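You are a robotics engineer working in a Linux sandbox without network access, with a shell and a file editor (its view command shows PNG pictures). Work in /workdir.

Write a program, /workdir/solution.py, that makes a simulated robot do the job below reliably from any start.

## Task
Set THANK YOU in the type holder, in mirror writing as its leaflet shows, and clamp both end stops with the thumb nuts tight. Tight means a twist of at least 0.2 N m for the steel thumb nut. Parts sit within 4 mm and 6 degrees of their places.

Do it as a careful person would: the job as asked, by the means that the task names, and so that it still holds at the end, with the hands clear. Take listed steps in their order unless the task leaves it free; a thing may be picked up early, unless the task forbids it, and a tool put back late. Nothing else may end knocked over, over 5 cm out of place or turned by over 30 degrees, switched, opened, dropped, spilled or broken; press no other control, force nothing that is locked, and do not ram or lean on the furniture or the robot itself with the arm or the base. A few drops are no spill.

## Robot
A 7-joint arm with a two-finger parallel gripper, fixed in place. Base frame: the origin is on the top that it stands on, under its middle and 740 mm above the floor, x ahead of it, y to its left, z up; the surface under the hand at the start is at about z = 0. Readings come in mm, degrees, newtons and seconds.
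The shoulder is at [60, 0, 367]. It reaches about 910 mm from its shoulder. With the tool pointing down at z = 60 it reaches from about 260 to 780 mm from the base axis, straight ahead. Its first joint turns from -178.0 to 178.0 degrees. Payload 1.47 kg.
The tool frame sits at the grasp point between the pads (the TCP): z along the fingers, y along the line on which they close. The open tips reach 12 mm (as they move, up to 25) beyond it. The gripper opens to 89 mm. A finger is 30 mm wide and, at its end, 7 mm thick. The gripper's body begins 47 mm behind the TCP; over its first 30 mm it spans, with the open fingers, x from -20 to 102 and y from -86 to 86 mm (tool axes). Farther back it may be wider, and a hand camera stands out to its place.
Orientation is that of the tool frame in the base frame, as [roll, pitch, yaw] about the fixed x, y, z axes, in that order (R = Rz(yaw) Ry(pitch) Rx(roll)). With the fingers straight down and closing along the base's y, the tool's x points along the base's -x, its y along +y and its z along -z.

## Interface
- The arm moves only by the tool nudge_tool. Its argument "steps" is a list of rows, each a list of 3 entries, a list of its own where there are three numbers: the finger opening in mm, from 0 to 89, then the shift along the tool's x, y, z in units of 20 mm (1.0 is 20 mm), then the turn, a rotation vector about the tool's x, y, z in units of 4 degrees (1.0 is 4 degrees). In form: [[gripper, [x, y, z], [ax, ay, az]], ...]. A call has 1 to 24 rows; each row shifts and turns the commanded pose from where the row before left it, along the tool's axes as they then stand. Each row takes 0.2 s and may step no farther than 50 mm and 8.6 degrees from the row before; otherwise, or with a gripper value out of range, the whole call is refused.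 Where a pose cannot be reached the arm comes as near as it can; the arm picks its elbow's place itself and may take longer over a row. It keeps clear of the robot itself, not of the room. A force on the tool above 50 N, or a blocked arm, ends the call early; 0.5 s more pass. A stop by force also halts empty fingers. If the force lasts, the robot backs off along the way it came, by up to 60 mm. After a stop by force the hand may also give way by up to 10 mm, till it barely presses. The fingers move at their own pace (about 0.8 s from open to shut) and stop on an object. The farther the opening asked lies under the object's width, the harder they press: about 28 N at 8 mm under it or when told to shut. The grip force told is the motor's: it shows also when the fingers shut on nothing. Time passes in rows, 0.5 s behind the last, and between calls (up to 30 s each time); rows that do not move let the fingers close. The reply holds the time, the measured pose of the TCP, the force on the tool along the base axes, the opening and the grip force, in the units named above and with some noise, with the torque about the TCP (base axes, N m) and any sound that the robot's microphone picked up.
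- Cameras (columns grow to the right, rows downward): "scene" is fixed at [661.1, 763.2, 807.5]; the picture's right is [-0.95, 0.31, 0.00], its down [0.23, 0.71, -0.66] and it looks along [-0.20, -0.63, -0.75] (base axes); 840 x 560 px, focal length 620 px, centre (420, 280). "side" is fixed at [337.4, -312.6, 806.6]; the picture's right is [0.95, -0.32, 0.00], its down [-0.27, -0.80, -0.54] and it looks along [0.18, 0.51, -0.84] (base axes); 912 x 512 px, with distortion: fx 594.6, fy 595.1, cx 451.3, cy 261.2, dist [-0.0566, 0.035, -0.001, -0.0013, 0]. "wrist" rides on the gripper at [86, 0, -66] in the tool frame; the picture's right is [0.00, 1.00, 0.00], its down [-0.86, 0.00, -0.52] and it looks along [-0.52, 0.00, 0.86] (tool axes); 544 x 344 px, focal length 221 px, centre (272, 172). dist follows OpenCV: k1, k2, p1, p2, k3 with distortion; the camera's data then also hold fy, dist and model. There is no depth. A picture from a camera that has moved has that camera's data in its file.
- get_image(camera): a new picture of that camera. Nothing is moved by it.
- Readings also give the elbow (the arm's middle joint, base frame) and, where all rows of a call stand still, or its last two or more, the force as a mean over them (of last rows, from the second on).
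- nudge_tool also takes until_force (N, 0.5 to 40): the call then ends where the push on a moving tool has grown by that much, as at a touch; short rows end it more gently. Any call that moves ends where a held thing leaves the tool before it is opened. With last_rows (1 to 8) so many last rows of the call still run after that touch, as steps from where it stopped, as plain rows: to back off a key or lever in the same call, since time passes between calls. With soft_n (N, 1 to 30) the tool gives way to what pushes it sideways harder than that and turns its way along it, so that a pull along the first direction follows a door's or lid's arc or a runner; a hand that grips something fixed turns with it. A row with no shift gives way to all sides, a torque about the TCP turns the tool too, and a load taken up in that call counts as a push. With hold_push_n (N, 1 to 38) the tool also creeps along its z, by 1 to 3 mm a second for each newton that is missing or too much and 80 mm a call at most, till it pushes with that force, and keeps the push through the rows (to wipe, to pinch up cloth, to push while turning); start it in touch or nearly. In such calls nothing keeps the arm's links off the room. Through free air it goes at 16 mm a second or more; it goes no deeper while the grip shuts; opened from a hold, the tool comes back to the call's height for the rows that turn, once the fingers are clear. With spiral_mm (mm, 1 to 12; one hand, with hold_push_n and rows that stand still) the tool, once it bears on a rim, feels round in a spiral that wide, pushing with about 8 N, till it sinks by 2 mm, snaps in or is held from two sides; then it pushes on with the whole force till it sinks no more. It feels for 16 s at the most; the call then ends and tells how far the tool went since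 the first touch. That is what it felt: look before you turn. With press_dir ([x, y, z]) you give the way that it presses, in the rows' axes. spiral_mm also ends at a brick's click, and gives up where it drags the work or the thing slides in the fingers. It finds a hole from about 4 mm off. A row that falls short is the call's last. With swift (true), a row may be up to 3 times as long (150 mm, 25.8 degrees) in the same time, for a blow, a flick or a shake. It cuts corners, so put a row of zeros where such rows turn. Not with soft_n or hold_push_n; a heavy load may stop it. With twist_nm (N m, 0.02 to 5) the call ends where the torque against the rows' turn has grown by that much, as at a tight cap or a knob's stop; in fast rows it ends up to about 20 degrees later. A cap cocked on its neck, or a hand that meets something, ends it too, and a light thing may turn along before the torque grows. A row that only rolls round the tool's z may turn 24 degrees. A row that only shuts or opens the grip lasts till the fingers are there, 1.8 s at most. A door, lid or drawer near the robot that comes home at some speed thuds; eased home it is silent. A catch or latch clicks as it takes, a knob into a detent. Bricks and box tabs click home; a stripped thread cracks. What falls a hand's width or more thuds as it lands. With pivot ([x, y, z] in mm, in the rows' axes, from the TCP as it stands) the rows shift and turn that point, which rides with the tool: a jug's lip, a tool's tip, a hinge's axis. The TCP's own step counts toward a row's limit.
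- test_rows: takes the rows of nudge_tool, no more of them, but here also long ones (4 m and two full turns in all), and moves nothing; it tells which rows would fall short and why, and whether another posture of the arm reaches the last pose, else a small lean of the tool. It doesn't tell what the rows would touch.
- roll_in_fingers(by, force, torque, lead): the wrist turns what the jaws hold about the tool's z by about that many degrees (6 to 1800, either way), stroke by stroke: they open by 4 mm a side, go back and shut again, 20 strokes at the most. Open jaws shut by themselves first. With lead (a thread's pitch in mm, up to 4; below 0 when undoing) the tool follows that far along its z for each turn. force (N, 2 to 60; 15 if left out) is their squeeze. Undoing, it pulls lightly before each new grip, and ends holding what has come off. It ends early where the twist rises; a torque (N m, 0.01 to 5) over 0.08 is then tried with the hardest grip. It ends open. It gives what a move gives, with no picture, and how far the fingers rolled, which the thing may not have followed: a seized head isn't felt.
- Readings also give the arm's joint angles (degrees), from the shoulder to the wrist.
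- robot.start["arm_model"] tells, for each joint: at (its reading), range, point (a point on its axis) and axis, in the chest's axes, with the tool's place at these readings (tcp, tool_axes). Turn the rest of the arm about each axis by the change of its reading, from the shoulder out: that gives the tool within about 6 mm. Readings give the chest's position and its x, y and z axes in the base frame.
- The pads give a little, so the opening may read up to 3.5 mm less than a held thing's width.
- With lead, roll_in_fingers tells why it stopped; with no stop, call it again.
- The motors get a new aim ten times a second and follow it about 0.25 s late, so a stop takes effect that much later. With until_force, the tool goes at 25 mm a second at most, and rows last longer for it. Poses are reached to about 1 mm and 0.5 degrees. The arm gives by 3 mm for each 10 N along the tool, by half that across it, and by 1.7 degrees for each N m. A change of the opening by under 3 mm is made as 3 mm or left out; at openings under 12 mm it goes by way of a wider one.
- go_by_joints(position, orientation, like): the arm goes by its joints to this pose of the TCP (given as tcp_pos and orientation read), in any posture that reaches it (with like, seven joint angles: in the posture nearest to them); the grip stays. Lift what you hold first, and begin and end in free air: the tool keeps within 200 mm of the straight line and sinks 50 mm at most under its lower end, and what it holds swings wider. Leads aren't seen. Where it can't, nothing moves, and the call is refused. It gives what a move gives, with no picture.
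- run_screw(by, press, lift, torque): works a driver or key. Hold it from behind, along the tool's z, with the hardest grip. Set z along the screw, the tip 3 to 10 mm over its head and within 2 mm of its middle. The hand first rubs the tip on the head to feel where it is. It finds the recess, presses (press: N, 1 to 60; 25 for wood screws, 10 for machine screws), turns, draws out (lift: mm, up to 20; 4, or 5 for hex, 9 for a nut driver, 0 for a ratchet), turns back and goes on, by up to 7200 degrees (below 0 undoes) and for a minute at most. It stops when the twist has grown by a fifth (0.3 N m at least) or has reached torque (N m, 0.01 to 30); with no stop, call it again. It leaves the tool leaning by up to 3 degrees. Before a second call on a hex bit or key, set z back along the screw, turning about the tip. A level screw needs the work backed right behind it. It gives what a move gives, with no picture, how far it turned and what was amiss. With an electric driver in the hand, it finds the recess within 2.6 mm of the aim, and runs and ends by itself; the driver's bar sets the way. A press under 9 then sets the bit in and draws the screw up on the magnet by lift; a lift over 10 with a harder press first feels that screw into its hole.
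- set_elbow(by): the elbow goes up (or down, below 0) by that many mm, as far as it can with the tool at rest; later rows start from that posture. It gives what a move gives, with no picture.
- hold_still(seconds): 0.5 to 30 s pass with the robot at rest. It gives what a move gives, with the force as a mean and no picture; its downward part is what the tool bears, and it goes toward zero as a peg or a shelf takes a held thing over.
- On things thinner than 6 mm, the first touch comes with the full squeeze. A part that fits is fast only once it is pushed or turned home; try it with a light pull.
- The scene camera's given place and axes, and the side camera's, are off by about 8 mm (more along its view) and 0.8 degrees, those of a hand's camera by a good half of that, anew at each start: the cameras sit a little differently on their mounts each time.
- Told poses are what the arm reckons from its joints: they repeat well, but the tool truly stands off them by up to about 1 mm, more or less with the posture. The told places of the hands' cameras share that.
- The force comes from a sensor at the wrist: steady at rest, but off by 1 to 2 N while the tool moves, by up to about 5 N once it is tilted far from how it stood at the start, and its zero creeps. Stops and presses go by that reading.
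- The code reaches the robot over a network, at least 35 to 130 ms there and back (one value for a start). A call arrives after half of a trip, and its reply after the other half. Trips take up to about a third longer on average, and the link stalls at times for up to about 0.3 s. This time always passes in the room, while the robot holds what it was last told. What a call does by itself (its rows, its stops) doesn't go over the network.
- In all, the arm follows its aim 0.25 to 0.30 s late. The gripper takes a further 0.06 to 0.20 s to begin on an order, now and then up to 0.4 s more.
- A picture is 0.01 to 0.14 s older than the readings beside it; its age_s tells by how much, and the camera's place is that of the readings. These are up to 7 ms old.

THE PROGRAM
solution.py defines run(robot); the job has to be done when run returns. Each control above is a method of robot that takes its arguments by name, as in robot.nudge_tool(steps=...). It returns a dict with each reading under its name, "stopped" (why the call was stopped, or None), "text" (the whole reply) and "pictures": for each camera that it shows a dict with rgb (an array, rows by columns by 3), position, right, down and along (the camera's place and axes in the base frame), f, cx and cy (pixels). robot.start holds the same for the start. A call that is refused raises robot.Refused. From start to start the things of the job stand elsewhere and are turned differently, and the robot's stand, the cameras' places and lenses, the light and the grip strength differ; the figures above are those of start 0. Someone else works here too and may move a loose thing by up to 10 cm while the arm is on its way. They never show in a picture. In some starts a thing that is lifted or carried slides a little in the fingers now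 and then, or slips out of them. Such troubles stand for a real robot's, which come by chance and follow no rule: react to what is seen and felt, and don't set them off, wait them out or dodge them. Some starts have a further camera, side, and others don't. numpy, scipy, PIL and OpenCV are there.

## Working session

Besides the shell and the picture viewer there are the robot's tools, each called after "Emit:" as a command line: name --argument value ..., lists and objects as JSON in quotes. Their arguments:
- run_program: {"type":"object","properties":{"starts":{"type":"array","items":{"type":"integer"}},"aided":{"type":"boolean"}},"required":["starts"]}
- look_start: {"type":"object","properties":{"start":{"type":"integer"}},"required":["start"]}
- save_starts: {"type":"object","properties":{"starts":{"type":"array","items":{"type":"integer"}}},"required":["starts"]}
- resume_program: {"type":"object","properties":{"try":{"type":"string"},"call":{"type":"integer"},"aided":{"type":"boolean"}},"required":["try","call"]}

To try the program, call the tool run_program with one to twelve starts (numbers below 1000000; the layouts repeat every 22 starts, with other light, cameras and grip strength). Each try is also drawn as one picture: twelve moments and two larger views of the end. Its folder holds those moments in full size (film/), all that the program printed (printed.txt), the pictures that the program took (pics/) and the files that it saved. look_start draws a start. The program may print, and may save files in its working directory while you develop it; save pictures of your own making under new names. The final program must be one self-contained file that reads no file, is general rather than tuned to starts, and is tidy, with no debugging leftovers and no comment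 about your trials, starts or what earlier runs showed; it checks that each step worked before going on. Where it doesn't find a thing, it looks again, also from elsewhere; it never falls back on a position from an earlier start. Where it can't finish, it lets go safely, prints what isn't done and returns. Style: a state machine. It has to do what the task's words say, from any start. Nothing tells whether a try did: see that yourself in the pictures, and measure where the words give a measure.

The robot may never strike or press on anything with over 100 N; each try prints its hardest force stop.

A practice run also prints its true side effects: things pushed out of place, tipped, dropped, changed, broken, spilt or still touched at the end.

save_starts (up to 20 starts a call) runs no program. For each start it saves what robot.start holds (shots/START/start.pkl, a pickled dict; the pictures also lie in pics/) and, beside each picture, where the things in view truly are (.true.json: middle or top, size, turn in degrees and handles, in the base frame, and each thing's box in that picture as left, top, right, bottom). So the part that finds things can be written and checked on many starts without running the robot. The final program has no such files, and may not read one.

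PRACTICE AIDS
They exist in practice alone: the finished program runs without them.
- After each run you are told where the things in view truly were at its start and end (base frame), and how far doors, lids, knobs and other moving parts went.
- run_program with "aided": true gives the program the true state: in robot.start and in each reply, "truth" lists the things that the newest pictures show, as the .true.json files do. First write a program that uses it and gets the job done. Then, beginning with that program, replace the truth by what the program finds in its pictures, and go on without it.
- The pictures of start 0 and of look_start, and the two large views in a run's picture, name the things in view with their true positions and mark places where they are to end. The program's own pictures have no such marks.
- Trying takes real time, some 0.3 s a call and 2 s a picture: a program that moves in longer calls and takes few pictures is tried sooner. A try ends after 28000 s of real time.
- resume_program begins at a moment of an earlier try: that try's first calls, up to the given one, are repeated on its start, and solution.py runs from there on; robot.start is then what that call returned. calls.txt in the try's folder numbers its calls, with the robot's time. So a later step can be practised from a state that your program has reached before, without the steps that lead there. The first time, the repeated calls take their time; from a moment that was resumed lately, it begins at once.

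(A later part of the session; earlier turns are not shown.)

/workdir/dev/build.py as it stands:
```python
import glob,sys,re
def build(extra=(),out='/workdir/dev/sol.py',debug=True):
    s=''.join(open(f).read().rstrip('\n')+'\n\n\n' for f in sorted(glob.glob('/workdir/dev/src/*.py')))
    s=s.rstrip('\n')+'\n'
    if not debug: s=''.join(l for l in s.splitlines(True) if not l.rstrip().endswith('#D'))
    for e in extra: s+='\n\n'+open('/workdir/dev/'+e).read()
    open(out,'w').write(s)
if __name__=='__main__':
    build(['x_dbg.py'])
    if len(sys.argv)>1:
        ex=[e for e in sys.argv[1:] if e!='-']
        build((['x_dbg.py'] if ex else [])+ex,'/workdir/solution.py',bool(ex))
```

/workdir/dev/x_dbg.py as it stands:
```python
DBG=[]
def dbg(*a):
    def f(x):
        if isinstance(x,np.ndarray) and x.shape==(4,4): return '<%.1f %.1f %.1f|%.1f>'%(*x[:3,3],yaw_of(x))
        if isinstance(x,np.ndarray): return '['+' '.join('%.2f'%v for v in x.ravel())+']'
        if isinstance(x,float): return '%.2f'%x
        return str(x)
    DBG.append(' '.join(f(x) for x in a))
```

```bash
cd /workdir; python3 dev/build.py -; cp -r dev/src dev/src_bak_083; python3 -m py_compile solution.py; wc -l solution.py; awk 'length>120' solution.py | wc -l; grep -n "dbg\|pickle\|open(\|truth\|#D" solution.py | head; python3 -m pyflakes solution.py 2>&1 | head; diff runs/079_start22027/solution.py solution.py
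```

```text
2054 solution.py
0
python3.13: No module named pyflakes
188c188
< UNFOLDED = (-8, 0, 122, 0, 55)  # joints 2 to 6 of a posture that is far from all limits
---
> UNFOLDED = (-8, 0, 122, 0, 55), (-30, 0, 140, 0, 60)  # joints 2 to 6 of high postures that are far from all limits
888a889
>         self.trail = collections.deque(maxlen=10)
1001c1002
<         """A posture about above the given one that a clear leg leads to."""
---
>         """A posture about above the given one that a clear leg leads to; if need be, with the hand plumb."""
1006,1008c1007,1010
<         for out in (0, -40, 40, -90, 90, -160):
<             above = self.kinematics.solve(shift(out * outward + (height - pose[2, 3]) * Z) @ pose, joints)
<             if above is not None and abs(above[6] - joints[6]) < 90 and self.leg(joints, above, obstacles):
---
>         plumb = shift(pose[:3, 3]) @ hand_down(yaw_of(pose))
>         for hand, out in itertools.product((pose, plumb), (0, -40, 40, -90, 90, -160)):
>             above = self.kinematics.solve(shift(out * outward + (height - pose[2, 3]) * Z) @ hand, joints)
>             if above is not None and abs(above[6] - joints[6]) < 180 and self.leg(joints, above, obstacles):
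1018c1020
<             vias[1:1] = [np.r_[via[0], UNFOLDED, via[6]] for via in vias]
---
>             vias[1:1] = [np.r_[via[0], unfolded, via[6]] for via in vias]
1024a1027
>         self.trail.append((self.pose, self.joints))
1042,1043c1045,1047
<         for unfolded in (False, True):
<             routes = (self.route(joints, height, unfolded, obstacles) for height in (0, 115, 150, 220, 320)[unfolded:])
---
>         for unfolded in (None, *UNFOLDED):
>             heights = (115, 150, 220, 320) if unfolded else (0, 115, 150, 220, 320)
>             routes = (self.route(joints, height, unfolded, obstacles) for height in heights)
1259c1263,1264
<             letters = sorted(set(GLYPHS) - self.elsewhere(pose))
---
>             middle = np.r_[spot[:2], foot * (foot > 6) + TYPE_HEIGHT / 2]
>             listed = self.elsewhere(pose).intersection(GLYPHS)
1261c1266,1268
<             rivals = upright_types(patches, letters, np.r_[spot[:2], foot * (foot > 6) + TYPE_HEIGHT / 2])
---
>             rivals = upright_types(patches, sorted(set(GLYPHS) - listed), middle)
>             # A letter that is listed elsewhere may have been mistaken with its face hidden; it must fit far better.
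>             rivals += [(1.5 * reading[0], *reading[1:]) for reading in upright_types(patches, sorted(listed), middle)]
1413c1420
<     def fetching_grasps(self, thing, most_turns=2, swivels=SWIVELS):
---
>     def fetching_grasps(self, thing, most_turns=2, grip_depths=GRIP_DEPTHS, swivels=SWIVELS):
1421c1428
<         for depths, swivel, (_, frame, lean) in itertools.product(GRIP_DEPTHS, swivels, options):
---
>         for depths, swivel, (_, frame, lean) in itertools.product(grip_depths, swivels, options):
1447c1454,1456
<         return any(self.fetching_grasps(thing, turns - 1, (0,)) if turns else self.direct_grasps(thing, place))
---
>         if turns:
>             return any(self.fetching_grasps(thing, turns - 1, GRIP_DEPTHS[:1], SWIVELS[:1]))
>         return any(self.direct_grasps(thing, place))
1507a1517
>         self.way_in = []        # (pose, joints) of the stops by which the hand came to it
1833a1844
>         self.way_in = [*self.arm.trail, (self.arm.pose, self.arm.joints)]
1860c1871,1873
<         self.arm.slide(lifted(hand, 45) if clear_of(rise, [PLATE, CORNER]) else backed_off(hand, APPROACH), 12)
---
>         in_reach = self.arm.kinematics.solve(lifted(hand, 45), self.arm.joints) is not None
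>         straight_up = in_reach and clear_of(rise, [PLATE, CORNER])
>         self.arm.slide(lifted(hand, 45) if straight_up else backed_off(hand, APPROACH), 12)
1867c1880
<             raise Stuck(f"there is no free spot for the {self.thing.name}")
---
>             return self.back_out
1872a1886,1892
> 
>     def back_out(self):
>         """Takes the held part out of a tight corner, by one stop back along the way that the hand came."""
>         while self.way_in:
>             if self.go([self.way_in.pop()]):
>                 return self.set_down
>         raise Stuck(f"there is no way to a free spot for the {self.thing.name}")
```

Emit:
run_program --starts '[22034,22035,22036,22037,22038,22039,22040,22041,22042,22043,22044,22045]'

```text
start 22034: the program ran to its end; ended at 662 s after 463 calls; force stops 0; side effects: none; picture: runs/083_start22034/film.png
truly, at the start (base frame, mm): type holder middle [240.0, 300.0, 19.0], turned -90.0 degrees; letter t type middle [99.0, 537.0, 12.0], turned 74.0 degrees; letter h type middle [384.0, 248.0, 12.0], turned -131.0 degrees; letter a type middle [338.0, 528.0, 12.0], turned -50.0 degrees; letter n type middle [346.0, -69.0, 12.0], turned -74.0 degrees; letter k type middle [111.0, 662.0, 12.0], turned 119.0 degrees; brass space middle [525.0, 89.0, 10.0], turned -46.0 degrees; letter y type middle [101.0, 585.0, 12.0], turned 66.0 degrees; letter o type middle [331.0, 6.0, 12.0], turned -57.0 degrees; letter u type middle [72.0, 453.0, 12.0], turned -56.0 degrees; black end stop middle [394.0, 335.0, 8.0], turned -138.0 degrees; black end stop middle [325.0, 302.0, 8.0], turned 45.0 degrees; steel thumb nut middle [423.0, 397.0, 7.0], turned -78.0 degrees; steel thumb nut middle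 [135.0, 252.0, 7.0], turned 137.0 degrees; letter e type middle [270.0, 565.0, 12.0], turned -87.0 degrees
truly, at the end (base frame, mm): type holder middle [240.0, 300.0, 19.0], turned -90.0 degrees; letter t type middle [240.0, 368.0, 32.0], turned 90.0 degrees; letter h type middle [240.0, 351.0, 32.0], turned 90.0 degrees; letter a type middle [240.0, 334.0, 32.0], turned 90.0 degrees; letter n type middle [241.0, 317.0, 32.0], turned 90.0 degrees; letter k type middle [240.0, 300.0, 32.0], turned 90.0 degrees; brass space middle [240.0, 284.0, 30.0], turned 90.0 degrees; letter y type middle [240.0, 269.0, 32.0], turned 90.0 degrees; letter o type middle [240.0, 251.0, 32.0], turned 90.0 degrees; letter u type middle [240.0, 233.0, 32.0], turned 90.0 degrees; black end stop middle [240.0, 198.0, 19.0], turned -90.0 degrees; black end stop middle [240.0, 403.0, 19.0], turned 90.0 degrees; steel thumb nut middle [240.0, 185.0, 33.0], turned -145.0 degrees; steel thumb nut middle [240.0, 415.0, 33.0], turned 127.0 degrees; letter v type middle [200.0, 40.0, 12.0], turned -90.0 degrees; letter e type middle [270.0, 565.0, 12.0], turned -87.0 degrees
THANK YOU is set and both end stops are clamped.

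start 22035: the program ran to its end; ended at 800 s after 525 calls; force stops 0; side effects: none; picture: runs/083_start22035/film.png
truly, at the start (base frame, mm): type holder middle [176.0, 327.0, 19.0], turned -169.0 degrees; letter t type middle [313.0, 595.0, 12.0], turned 11.0 degrees; letter h type middle [339.0, 240.0, 12.0], turned -94.0 degrees; letter a type middle [410.0, 501.0, 12.0], turned -53.0 degrees; letter n type middle [311.0, -15.0, 12.0], turned -28.0 degrees; letter k type middle [222.0, 481.0, 12.0], turned -18.0 degrees; brass space middle [380.0, 182.0, 10.0], turned 128.0 degrees; letter y type middle [430.0, 597.0, 12.0], turned 45.0 degrees; letter o type middle [259.0, 17.0, 12.0], turned 168.0 degrees; letter u type middle [207.0, 656.0, 12.0], turned 119.0 degrees; black end stop middle [148.0, 471.0, 8.0], turned 23.0 degrees; black end stop middle [271.0, 172.0, 8.0], turned -21.0 degrees; steel thumb nut middle [285.0, 707.0, 7.0], turned -165.0 degrees; steel thumb nut middle [412.0, 133.0, 7.0], turned 58.0 degrees; type leaflet middle [571.0, 285.0, 133.0], turned -92.0 degrees; letter r type middle [270.0, -20.0, 12.0], turned -90.0 degrees
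truly, at the end (base frame, mm): type holder middle [176.0, 327.0, 19.0], turned -169.0 degrees; letter t type middle [243.0, 339.0, 32.0], turned 11.0 degrees; letter h type middle [227.0, 336.0, 32.0], turned 11.0 degrees; letter a type middle [210.0, 333.0, 32.0], turned 11.0 degrees; letter n type middle [193.0, 330.0, 32.0], turned -169.0 degrees; letter k type middle [176.0, 327.0, 32.0], turned 11.0 degrees; brass space middle [161.0, 323.0, 30.0], turned -169.0 degrees; letter y type middle [145.0, 321.0, 32.0], turned 11.0 degrees; letter o type middle [128.0, 317.0, 32.0], turned 11.0 degrees; letter u type middle [111.0, 314.0, 32.0], turned 11.0 degrees; black end stop middle [277.0, 347.0, 19.0], turned 11.0 degrees; black end stop middle [75.0, 307.0, 19.0], turned -169.0 degrees; steel thumb nut middle [64.0, 305.0, 33.0], turned -165.0 degrees; steel thumb nut middle [289.0, 348.0, 33.0], turned -61.0 degrees; letter e type middle [270.0, 565.0, 12.0], turned -87.0 degrees; letter v type middle [200.0, 40.0, 12.0], turned -90.0 degrees
THANK YOU is set and both end stops are clamped.
On the way: the O lies awkwardly (1x).
On the way: the nut lies awkwardly (3x).

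start 22036: the program ran to its end; ended at 834 s after 556 calls; force stops 0; side effects: none; picture: runs/083_start22036/film.png
truly, at the start (base frame, mm): type holder middle [189.0, 282.0, 19.0], turned 148.0 degrees; letter t type middle [276.0, 453.0, 12.0], turned -115.0 degrees; letter h type middle [198.0, 134.0, 12.0], turned 123.0 degrees; letter a type middle [96.0, 516.0, 12.0], turned -98.0 degrees; letter n type middle [362.0, 176.0, 12.0], turned 121.0 degrees; letter k type middle [189.0, 532.0, 12.0], turned -69.0 degrees; brass space middle [462.0, -39.0, 10.0], turned -50.0 degrees; letter y type middle [372.0, 399.0, 12.0], turned -22.0 degrees; letter o type middle [281.0, 13.0, 12.0], turned 111.0 degrees; letter u type middle [207.0, 668.0, 12.0], turned -150.0 degrees; black end stop middle [339.0, 583.0, 8.0], turned 50.0 degrees; black end stop middle [266.0, 121.0, 8.0], turned -102.0 degrees; steel thumb nut middle [192.0, 622.0, 7.0], turned -151.0 degrees; steel thumb nut middle [337.0, -65.0, 7.0], turned -90.0 degrees; letter e type middle [270.0, 515.0, 12.0], turned -87.0 degrees; type leaflet middle [556.0, 309.0, 133.0], turned -89.0 degrees
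truly, at the end (base frame, mm): type holder middle [189.0, 282.0, 19.0], turned 148.0 degrees; letter t type middle [132.0, 318.0, 32.0], turned 148.0 degrees; letter h type middle [145.0, 309.0, 32.0], turned 148.0 degrees; letter a type middle [160.0, 300.0, 32.0], turned 148.0 degrees; letter n type middle [175.0, 291.0, 32.0], turned -32.0 degrees; letter k type middle [189.0, 282.0, 32.0], turned 148.0 degrees; brass space middle [202.0, 274.0, 30.0], turned 148.0 degrees; letter y type middle [216.0, 265.0, 32.0], turned 147.0 degrees; letter o type middle [231.0, 255.0, 32.0], turned 147.0 degrees; letter u type middle [246.0, 246.0, 32.0], turned 147.0 degrees; black end stop middle [276.0, 227.0, 19.0], turned -32.0 degrees; black end stop middle [102.0, 337.0, 19.0], turned 148.0 degrees; steel thumb nut middle [286.0, 221.0, 33.0], turned -15.0 degrees; steel thumb nut middle [92.0, 343.0, 33.0], turned 126.0 degrees; letter v type middle [200.0, -10.0, 12.0], turned -90.0 degrees; letter e type middle [270.0, 515.0, 12.0], turned -87.0 degrees
THANK YOU is set and both end stops are clamped.
On the way: the H lies awkwardly (1x).
On the way: the A has slid in the fingers (3x).
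On the way: the K is no longer where it was seen (1x).

start 22037: the program ran to its end; ended at 716 s after 477 calls; force stops 0; side effects: none; picture: runs/083_start22037/film.png
truly, at the start (base frame, mm): type holder middle [306.0, 88.0, 19.0], turned -60.0 degrees; letter t type middle [519.0, 109.0, 12.0], turned -89.0 degrees; letter h type middle [363.0, -241.0, 12.0], turned -145.0 degrees; letter a type middle [472.0, 208.0, 12.0], turned -116.0 degrees; letter n type middle [204.0, -155.0, 12.0], turned 149.0 degrees; letter k type middle [456.0, 75.0, 12.0], turned -123.0 degrees; brass space middle [101.0, -231.0, 10.0], turned 81.0 degrees; letter y type middle [492.0, 149.0, 12.0], turned -101.0 degrees; letter o type middle [161.0, -52.0, 12.0], turned -8.0 degrees; letter u type middle [734.0, 191.0, 12.0], turned -177.0 degrees; black end stop middle [343.0, 299.0, 8.0], turned -180.0 degrees; black end stop middle [254.0, -193.0, 8.0], turned 9.0 degrees; steel thumb nut middle [505.0, 41.0, 7.0], turned -90.0 degrees; steel thumb nut middle [521.0, -24.0, 7.0], turned -161.0 degrees; letter e type middle [590.0, 209.0, 12.0], turned -132.0 degrees; type leaflet middle [662.0, -139.0, 133.0], turned -137.0 degrees
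truly, at the end (base frame, mm): type holder middle [306.0, 88.0, 19.0], turned -61.0 degrees; letter t type middle [273.0, 148.0, 32.0], turned 120.0 degrees; letter h type middle [281.0, 134.0, 32.0], turned 120.0 degrees; letter a type middle [289.0, 118.0, 32.0], turned 119.0 degrees; letter n type middle [297.0, 103.0, 32.0], turned 119.0 degrees; letter k type middle [306.0, 88.0, 32.0], turned 120.0 degrees; brass space middle [314.0, 74.0, 30.0], turned -61.0 degrees; letter y type middle [322.0, 61.0, 32.0], turned 119.0 degrees; letter o type middle [331.0, 45.0, 32.0], turned -60.0 degrees; letter u type middle [340.0, 29.0, 32.0], turned 119.0 degrees; black end stop middle [255.0, 178.0, 19.0], turned 120.0 degrees; black end stop middle [357.0, -1.0, 19.0], turned -61.0 degrees; steel thumb nut middle [249.0, 188.0, 33.0], turned 79.0 degrees; steel thumb nut middle [362.0, -11.0, 33.0], turned 39.0 degrees; letter v type middle [170.0, -113.0, 12.0], turned -135.0 degrees; letter r type middle [177.0, -205.0, 12.0], turned -135.0 degrees
THANK YOU is set and both end stops are clamped.
On the way: the O lies awkwardly (1x).

start 22038: the program ran to its end; ended at 1119 s after 792 calls; force stops 0; side effects: none; picture: runs/083_start22038/film.png
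truly, at the start (base frame, mm): type holder middle [142.0, 453.0, 19.0], turned -77.0 degrees; letter t type middle [121.0, 632.0, 12.0], turned -17.0 degrees; letter h type middle [247.0, 358.0, 12.0], turned -75.0 degrees; letter a type middle [418.0, 472.0, 12.0], turned -178.0 degrees; letter n type middle [179.0, 201.0, 12.0], turned 135.0 degrees; letter k type middle [272.0, 712.0, 12.0], turned 74.0 degrees; brass space middle [471.0, 91.0, 10.0], turned 44.0 degrees; letter y type middle [382.0, 699.0, 12.0], turned -31.0 degrees; letter o type middle [329.0, 250.0, 12.0], turned -117.0 degrees; letter u type middle [377.0, 475.0, 12.0], turned 118.0 degrees; black end stop middle [330.0, 399.0, 8.0], turned 158.0 degrees; black end stop middle [399.0, 247.0, 8.0], turned 11.0 degrees; steel thumb nut middle [365.0, 598.0, 7.0], turned 175.0 degrees; steel thumb nut middle [315.0, 148.0, 7.0], turned -30.0 degrees; stamped proof lid middle [590.0, -20.0, 13.0], turned -96.0 degrees; letter r type middle [270.0, 30.0, 12.0], turned -90.0 degrees
truly, at the end (base frame, mm): type holder middle [142.0, 453.0, 19.0], turned -77.0 degrees; letter t type middle [127.0, 519.0, 32.0], turned 103.0 degrees; letter h type middle [130.0, 503.0, 32.0], turned 103.0 degrees; letter a type middle [134.0, 487.0, 32.0], turned 103.0 degrees; letter n type middle [138.0, 470.0, 32.0], turned -77.0 degrees; letter k type middle [142.0, 453.0, 32.0], turned 103.0 degrees; brass space middle [146.0, 438.0, 30.0], turned -77.0 degrees; letter y type middle [149.0, 422.0, 32.0], turned 103.0 degrees; letter o type middle [153.0, 405.0, 32.0], turned -77.0 degrees; letter u type middle [157.0, 388.0, 32.0], turned 103.0 degrees; black end stop middle [119.0, 554.0, 19.0],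 turned 103.0 degrees; black end stop middle [165.0, 354.0, 19.0], turned -77.0 degrees; steel thumb nut middle [167.0, 341.0, 33.0], turned 117.0 degrees; steel thumb nut middle [116.0, 565.0, 33.0], turned -4.0 degrees; letter e type middle [270.0, 615.0, 12.0], turned -87.0 degrees; letter v type middle [200.0, 90.0, 12.0], turned -90.0 degrees
THANK YOU is set and both end stops are clamped.
On the way: the T slipped out of the fingers (1x).
On the way: the T lies awkwardly (1x).
On the way: the N lies awkwardly (1x).
On the way: the N has slid in the fingers (1x).
On the way: the N slipped out of the fingers (1x).
On the way: the K lies awkwardly (1x).
On the way: the K has slid in the fingers (1x).
On the way: the space slipped out of the fingers (3x).
On the way: the space lies awkwardly (3x).
On the way: the Y lies awkwardly (1x).
On the way: the stop slipped out of the fingers (1x).

start 22039: the program ran to its end; ended at 780 s after 565 calls; force stops 0; side effects: none; picture: runs/083_start22039/film.png
truly, at the start (base frame, mm): type holder middle [266.0, 376.0, 19.0], turned 85.0 degrees; letter t type middle [138.0, 455.0, 12.0], turned -139.0 degrees; letter h type middle [387.0, 94.0, 12.0], turned 46.0 degrees; letter a type middle [305.0, 690.0, 12.0], turned 165.0 degrees; letter n type middle [256.0, 2.0, 12.0], turned -146.0 degrees; letter k type middle [81.0, 418.0, 12.0], turned 24.0 degrees; brass space middle [281.0, 180.0, 10.0], turned -35.0 degrees; letter y type middle [135.0, 586.0, 12.0], turned 68.0 degrees; letter o type middle [239.0, 208.0, 12.0], turned 165.0 degrees; letter u type middle [252.0, 778.0, 12.0], turned 14.0 degrees; black end stop middle [263.0, 578.0, 8.0], turned -13.0 degrees; black end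 stop middle [313.0, 130.0, 8.0], turned -171.0 degrees; steel thumb nut middle [360.0, 546.0, 7.0], turned 78.0 degrees; steel thumb nut middle [233.0, 144.0, 7.0], turned 133.0 degrees; letter v type middle [150.0, 140.0, 12.0], turned -90.0 degrees
truly, at the end (base frame, mm): type holder middle [266.0, 376.0, 19.0], turned 85.0 degrees; letter t type middle [272.0, 444.0, 32.0], turned 85.0 degrees; letter h type middle [271.0, 428.0, 32.0], turned 85.0 degrees; letter a type middle [270.0, 411.0, 32.0], turned 85.0 degrees; letter n type middle [268.0, 393.0, 32.0], turned 85.0 degrees; letter k type middle [267.0, 376.0, 32.0], turned 85.0 degrees; brass space middle [264.0, 360.0, 30.0], turned -95.0 degrees; letter y type middle [264.0, 345.0, 32.0], turned 85.0 degrees; letter o type middle [262.0, 327.0, 32.0], turned 85.0 degrees; letter u type middle [260.0, 310.0, 32.0], turned 85.0 degrees; black end stop middle [276.0, 479.0, 19.0], turned 85.0 degrees; black end stop middle [257.0, 273.0, 19.0], turned -95.0 degrees; steel thumb nut middle [256.0, 262.0, 33.0], turned -4.0 degrees; steel thumb nut middle [276.0, 490.0, 33.0], turned -92.0 degrees; type leaflet middle [520.0, 419.0, 133.0], turned -88.0 degrees; letter v type middle [150.0, 140.0, 12.0], turned -90.0 degrees
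THANK YOU is set and both end stops are clamped.
On the way: the A lies awkwardly (1x).
On the way: the N lies awkwardly (1x).
On the way: the O has slid in the fingers (1x).
On the way: the U lies awkwardly (1x).
On the way: the stop slipped out of the fingers (1x).
On the way: the nut has slid in the fingers (1x).

start 22040: the program ran to its end; ended at 751 s after 531 calls; force stops 0; side effects: none; picture: runs/083_start22040/film.png
truly, at the start (base frame, mm): type holder middle [143.0, 324.0, 19.0], turned -49.0 degrees; letter t type middle [53.0, 525.0, 12.0], turned 81.0 degrees; letter h type middle [276.0, 29.0, 12.0], turned -120.0 degrees; letter a type middle [-15.0, 617.0, 12.0], turned -51.0 degrees; letter n type middle [299.0, 204.0, 12.0], turned 79.0 degrees; letter k type middle [239.0, 638.0, 12.0], turned -145.0 degrees; brass space middle [336.0, 81.0, 10.0], turned 106.0 degrees; letter y type middle [256.0, 500.0, 12.0], turned 69.0 degrees; letter o type middle [259.0, -32.0, 12.0], turned 90.0 degrees; letter u type middle [326.0, 607.0, 12.0], turned -141.0 degrees; black end stop middle [306.0, 353.0, 8.0], turned -154.0 degrees; black end stop middle [155.0, 109.0, 8.0], turned -135.0 degrees; steel thumb nut middle [382.0, 276.0, 7.0], turned 140.0 degrees; steel thumb nut middle [261.0, 83.0, 7.0], turned -89.0 degrees; letter e type middle [220.0, 565.0, 12.0], turned -87.0 degrees
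truly, at the end (base frame, mm): type holder middle [154.0, 323.0, 19.0], turned -49.0 degrees; letter t type middle [109.0, 373.0, 32.0], turned 131.0 degrees; letter h type middle [119.0, 361.0, 32.0], turned 131.0 degrees; letter a type middle [131.0, 348.0, 32.0], turned 131.0 degrees; letter n type middle [142.0, 335.0, 32.0], turned 131.0 degrees; letter k type middle [154.0, 323.0, 32.0], turned 131.0 degrees; brass space middle [164.0, 311.0, 30.0], turned -49.0 degrees; letter y type middle [175.0, 299.0, 32.0], turned 132.0 degrees; letter o type middle [187.0, 284.0, 32.0], turned 131.0 degrees; letter u type middle [199.0, 272.0, 32.0], turned 131.0 degrees; black end stop middle [85.0, 400.0, 19.0], turned 131.0 degrees; black end stop middle [221.0, 246.0, 19.0], turned -48.0 degrees; steel thumb nut middle [78.0, 409.0, 33.0], turned 137.0 degrees; steel thumb nut middle [229.0, 236.0, 33.0], turned -106.0 degrees; letter v type middle [150.0, 40.0, 12.0], turned -90.0 degrees; letter e type middle [220.0, 565.0, 12.0], turned -87.0 degrees
THANK YOU is set and both end stops are clamped.
On the way: the holder stands in the way of the hand (1x).
On the way: the O lies awkwardly (1x).
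On the way: the fingers shut on nothing in place of the U (1x).
On the way: the stop lies awkwardly (1x).

start 22041: the program ran to its end; ended at 1103 s after 706 calls; force stops 0; side effects: none; picture: runs/083_start22041/film.png
truly, at the start (base frame, mm): type holder middle [417.0, 78.0, 19.0], turned -135.0 degrees; letter t type middle [540.0, 33.0, 12.0], turned -114.0 degrees; letter h type middle [159.0, -47.0, 12.0], turned 36.0 degrees; letter a type middle [767.0, 268.0, 12.0], turned 110.0 degrees; letter n type middle [242.0, -236.0, 12.0], turned 179.0 degrees; letter k type middle [690.0, 175.0, 12.0], turned 73.0 degrees; brass space middle [315.0, -58.0, 10.0], turned 134.0 degrees; letter y type middle [598.0, 219.0, 12.0], turned 38.0 degrees; letter o type middle [262.0, -16.0, 12.0], turned 170.0 degrees; letter u type middle [486.0, 301.0, 12.0], turned 63.0 degrees; black end stop middle [466.0, 2.0, 8.0], turned -175.0 degrees; black end stop middle [349.0, -127.0, 8.0], turned -171.0 degrees; steel thumb nut middle [337.0, 158.0, 7.0], turned 133.0 degrees; steel thumb nut middle [288.0, -173.0, 7.0], turned -133.0 degrees; type leaflet middle [682.0, -85.0, 133.0], turned -139.0 degrees; letter v type middle [205.0, -78.0, 12.0], turned -135.0 degrees
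truly, at the end (base frame, mm): type holder middle [417.0, 78.0, 19.0], turned -135.0 degrees; letter t type middle [465.0, 126.0, 32.0], turned 45.0 degrees; letter h type middle [454.0, 114.0, 32.0], turned 45.0 degrees; letter a type middle [441.0, 102.0, 32.0], turned 45.0 degrees; letter n type middle [429.0, 90.0, 32.0], turned -135.0 degrees; letter k type middle [417.0, 78.0, 32.0], turned 45.0 degrees; brass space middle [406.0, 67.0, 30.0], turned -135.0 degrees; letter y type middle [395.0, 56.0, 32.0], turned 45.0 degrees; letter o type middle [382.0, 43.0, 32.0], turned -135.0 degrees; letter u type middle [370.0, 31.0, 32.0], turned 45.0 degrees; black end stop middle [490.0, 150.0, 19.0], turned 45.0 degrees; black end stop middle [344.0, 5.0, 19.0], turned -135.0 degrees; steel thumb nut middle [498.0, 159.0, 33.0], turned 153.0 degrees; steel thumb nut middle [336.0, -3.0, 33.0], turned -174.0 degrees; letter v type middle [205.0, -78.0, 12.0], turned -135.0 degrees; letter e type middle [626.0, 244.0, 12.0], turned -132.0 degrees
THANK YOU is set and both end stops are clamped.
On the way: the H lies awkwardly (1x).
On the way: the H has slid in the fingers (1x).
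On the way: the A lies awkwardly (2x).
On the way: the A slipped out of the fingers (1x).
On the way: the N has slid in the fingers (1x).
On the way: the O lies awkwardly (2x).
On the way: the O slipped out of the fingers (1x).
On the way: the nut slipped out of the fingers (1x).

start 22042: the program ran to its end; ended at 1094 s after 711 calls; force stops 0; side effects: none; picture: runs/083_start22042/film.png
truly, at the start (base frame, mm): type holder middle [133.0, 424.0, 19.0], turned -14.0 degrees; letter t type middle [-20.0, 520.0, 12.0], turned 8.0 degrees; letter h type middle [165.0, 18.0, 12.0], turned -19.0 degrees; letter a type middle [317.0, 647.0, 12.0], turned 38.0 degrees; letter n type middle [288.0, 65.0, 12.0], turned -131.0 degrees; letter k type middle [134.0, 566.0, 12.0], turned 107.0 degrees; brass space middle [360.0, 165.0, 10.0], turned 54.0 degrees; letter y type middle [265.0, 686.0, 12.0], turned -67.0 degrees; letter o type middle [312.0, 288.0, 12.0], turned 164.0 degrees; letter u type middle [312.0, 580.0, 12.0], turned 135.0 degrees; black end stop middle [346.0, 379.0, 8.0], turned 161.0 degrees; black end stop middle [184.0, 174.0, 8.0], turned 109.0 degrees; steel thumb nut middle [354.0, 526.0, 7.0], turned 85.0 degrees; steel thumb nut middle [114.0, 291.0, 7.0], turned -77.0 degrees; type leaflet middle [499.0, 386.0, 133.0], turned -87.0 degrees; stamped proof lid middle [540.0, -20.0, 13.0], turned -96.0 degrees
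truly, at the end (base frame, mm): type holder middle [133.0, 424.0, 19.0], turned -14.0 degrees; letter t type middle [67.0, 440.0, 32.0], turned 166.0 degrees; letter h type middle [83.0, 436.0, 32.0], turned 166.0 degrees; letter a type middle [99.0, 432.0, 32.0], turned 166.0 degrees; letter n type middle [116.0, 428.0, 32.0], turned 166.0 degrees; letter k type middle [133.0, 423.0, 32.0], turned 166.0 degrees; brass space middle [149.0, 419.0, 30.0], turned -14.0 degrees; letter y type middle [165.0, 416.0, 32.0], turned 166.0 degrees; letter o type middle [182.0, 411.0, 32.0], turned -14.0 degrees; letter u type middle [199.0, 407.0, 32.0], turned 166.0 degrees; black end stop middle [33.0, 449.0, 19.0], turned 166.0 degrees; black end stop middle [232.0, 398.0, 19.0], turned -14.0 degrees; steel thumb nut middle [244.0, 395.0, 33.0], turned -89.0 degrees; steel thumb nut middle [22.0, 452.0, 33.0], turned -72.0 degrees; letter e type middle [220.0, 615.0, 12.0], turned -87.0 degrees; letter v type middle [150.0, 90.0, 12.0], turned -90.0 degrees
THANK YOU is set and both end stops are clamped.
On the way: the T has slid in the fingers (1x).
On the way: the H lies awkwardly (2x).
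On the way: the H slipped out of the fingers (1x).
On the way: the N slipped out of the fingers (1x).
On the way: the Y lies awkwardly (1x).
On the way: the O slipped out of the fingers (1x).
On the way: the O lies awkwardly (1x).
On the way: the stop lies awkwardly (1x).
On the way: the nut slipped out of the fingers (1x).
On the way: the nut lies awkwardly (3x).
On the way: the nut has moved (1x).

start 22043: the program ran to its end; ended at 785 s after 516 calls; force stops 0; side effects: none; picture: runs/083_start22043/film.png
truly, at the start (base frame, mm): type holder middle [117.0, 264.0, 19.0], turned -169.0 degrees; letter t type middle [419.0, 578.0, 12.0], turned -4.0 degrees; letter h type middle [362.0, 224.0, 12.0], turned -87.0 degrees; letter a type middle [216.0, 622.0, 12.0], turned 120.0 degrees; letter n type middle [444.0, -56.0, 12.0], turned -75.0 degrees; letter k type middle [360.0, 610.0, 12.0], turned -124.0 degrees; brass space middle [291.0, 65.0, 10.0], turned -180.0 degrees; letter y type middle [163.0, 423.0, 12.0], turned -8.0 degrees; letter o type middle [487.0, 105.0, 12.0], turned 119.0 degrees; letter u type middle [270.0, 368.0, 12.0], turned 146.0 degrees; black end stop middle [288.0, 495.0, 8.0], turned -141.0 degrees; black end stop middle [390.0, 289.0, 8.0], turned -169.0 degrees; steel thumb nut middle [227.0, 499.0, 7.0], turned 161.0 degrees; steel thumb nut middle [325.0, 164.0, 7.0], turned 108.0 degrees; letter r type middle [270.0, -20.0, 12.0], turned -90.0 degrees; letter v type middle [200.0, 40.0, 12.0], turned -90.0 degrees
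truly, at the end (base frame, mm): type holder middle [119.0, 307.0, 19.0], turned -176.0 degrees; letter t type middle [187.0, 312.0, 32.0], turned 4.0 degrees; letter h type middle [171.0, 311.0, 32.0], turned 4.0 degrees; letter a type middle [154.0, 310.0, 32.0], turned 4.0 degrees; letter n type middle [137.0, 308.0, 32.0], turned 4.0 degrees; letter k type middle [120.0, 307.0, 32.0], turned 4.0 degrees; brass space middle [104.0, 306.0, 30.0], turned -176.0 degrees; letter y type middle [88.0, 305.0, 32.0], turned 4.0 degrees; letter o type middle [71.0, 303.0, 32.0], turned -176.0 degrees; letter u type middle [52.0, 302.0, 32.0], turned 5.0 degrees; black end stop middle [222.0, 315.0, 19.0], turned 4.0 degrees; black end stop middle [17.0, 299.0, 19.0], turned -176.0 degrees; steel thumb nut middle [233.0, 315.0, 33.0], turned -9.0 degrees; steel thumb nut middle [5.0, 298.0, 33.0], turned 162.0 degrees; letter e type middle [270.0, 565.0, 12.0], turned -87.0 degrees; letter v type middle [200.0, 40.0, 12.0], turned -90.0 degrees
THANK YOU is set and both end stops are clamped.
On the way: the holder stands in the way of the hand (2x).

start 22044: the program ran to its end; ended at 812 s after 556 calls; force stops 0; side effects: none; picture: runs/083_start22044/film.png
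truly, at the start (base frame, mm): type holder middle [488.0, 149.0, 19.0], turned -135.0 degrees; letter t type middle [531.0, 395.0, 12.0], turned -9.0 degrees; letter h type middle [483.0, 33.0, 12.0], turned -2.0 degrees; letter a type middle [734.0, 136.0, 12.0], turned -179.0 degrees; letter n type middle [380.0, -83.0, 12.0], turned -70.0 degrees; letter k type middle [759.0, 396.0, 12.0], turned 148.0 degrees; brass space middle [468.0, -121.0, 10.0], turned -105.0 degrees; letter y type middle [394.0, 149.0, 12.0], turned -142.0 degrees; letter o type middle [246.0, 58.0, 12.0], turned 156.0 degrees; letter u type middle [473.0, 246.0, 12.0], turned 45.0 degrees; black end stop middle [560.0, 92.0, 8.0], turned -41.0 degrees; black end stop middle [539.0, 12.0, 8.0], turned 38.0 degrees; steel thumb nut middle [635.0, 235.0, 7.0], turned 177.0 degrees; steel thumb nut middle [441.0, -9.0, 7.0], turned 17.0 degrees; type leaflet middle [705.0, -102.0, 133.0], turned -133.0 degrees; letter v type middle [276.0, -7.0, 12.0], turned -135.0 degrees
truly, at the end (base frame, mm): type holder middle [488.0, 149.0, 19.0], turned -135.0 degrees; letter t type middle [536.0, 196.0, 32.0], turned 45.0 degrees; letter h type middle [524.0, 185.0, 32.0], turned 45.0 degrees; letter a type middle [512.0, 173.0, 32.0], turned 45.0 degrees; letter n type middle [500.0, 161.0, 32.0], turned 45.0 degrees; letter k type middle [488.0, 149.0, 32.0], turned 45.0 degrees; brass space middle [476.0, 137.0, 30.0], turned -135.0 degrees; letter y type middle [465.0, 126.0, 32.0], turned 45.0 degrees; letter o type middle [452.0, 113.0, 32.0], turned -135.0 degrees; letter u type middle [440.0, 101.0, 32.0], turned 45.0 degrees; black end stop middle [561.0, 222.0, 19.0], turned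 46.0 degrees; black end stop middle [416.0, 77.0, 19.0], turned -135.0 degrees; steel thumb nut middle [407.0, 68.0, 33.0], turned 93.0 degrees; steel thumb nut middle [569.0, 230.0, 33.0], turned 174.0 degrees; letter v type middle [276.0, -7.0, 12.0], turned -135.0 degrees; letter e type middle [696.0, 315.0, 12.0], turned -132.0 degrees
THANK YOU is set and both end stops are clamped.
On the way: the fingers shut on nothing in place of the T (1x).
On the way: the K lies awkwardly (1x).
On the way: the O lies awkwardly (1x).

start 22045: the program ran to its end; ended at 942 s after 617 calls; force stops 0; side effects: none; picture: runs/083_start22045/film.png
truly, at the start (base frame, mm): type holder middle [198.0, 399.0, 19.0], turned 159.0 degrees; letter t type middle [243.0, 769.0, 12.0], turned 120.0 degrees; letter h type middle [317.0, 259.0, 12.0], turned -16.0 degrees; letter a type middle [282.0, 521.0, 12.0], turned 146.0 degrees; letter n type middle [343.0, 120.0, 12.0], turned 137.0 degrees; letter k type middle [176.0, 513.0, 12.0], turned -74.0 degrees; brass space middle [250.0, 221.0, 10.0], turned 172.0 degrees; letter y type middle [88.0, 519.0, 12.0], turned 141.0 degrees; letter o type middle [235.0, 144.0, 12.0], turned 4.0 degrees; letter u type middle [275.0, 670.0, 12.0], turned -103.0 degrees; black end stop middle [163.0, 730.0, 8.0], turned -119.0 degrees; black end stop middle [165.0, 150.0, 8.0], turned -132.0 degrees; steel thumb nut middle [382.0, 706.0, 7.0], turned 70.0 degrees; steel thumb nut middle [426.0, 110.0, 7.0], turned 57.0 degrees; type leaflet middle [561.0, 336.0, 133.0], turned -89.0 degrees; letter r type middle [270.0, 30.0, 12.0], turned -90.0 degrees
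truly, at the end (base frame, mm): type holder middle [198.0, 398.0, 19.0], turned 159.0 degrees; letter t type middle [135.0, 423.0, 32.0], turned 159.0 degrees; letter h type middle [150.0, 416.0, 32.0], turned 159.0 degrees; letter a type middle [166.0, 411.0, 32.0], turned 159.0 degrees; letter n type middle [182.0, 404.0, 32.0], turned -21.0 degrees; letter k type middle [198.0, 398.0, 32.0], turned 159.0 degrees; brass space middle [212.0, 392.0, 30.0], turned 159.0 degrees; letter y type middle [227.0, 387.0, 32.0], turned 159.0 degrees; letter o type middle [244.0, 379.0, 32.0], turned -21.0 degrees; letter u type middle [261.0, 373.0, 32.0], turned 159.0 degrees; black end stop middle [294.0, 361.0, 19.0], turned -21.0 degrees; black end stop middle [102.0, 435.0, 19.0], turned 159.0 degrees; steel thumb nut middle [305.0, 356.0, 33.0], turned 35.0 degrees; steel thumb nut middle [91.0, 439.0, 33.0], turned -129.0 degrees; letter e type middle [270.0, 615.0, 12.0], turned -87.0 degrees; letter v type middle [200.0, 90.0, 12.0], turned -90.0 degrees
THANK YOU is set and both end stops are clamped.
On the way: the T lies awkwardly (1x).
On the way: the N slipped out of the fingers (1x).
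On the way: the K slipped out of the fingers (1x).
On the way: the K lies awkwardly (2x).
On the way: the stop lies awkwardly (2x).
On the way: the nut lies awkwardly (1x).
```

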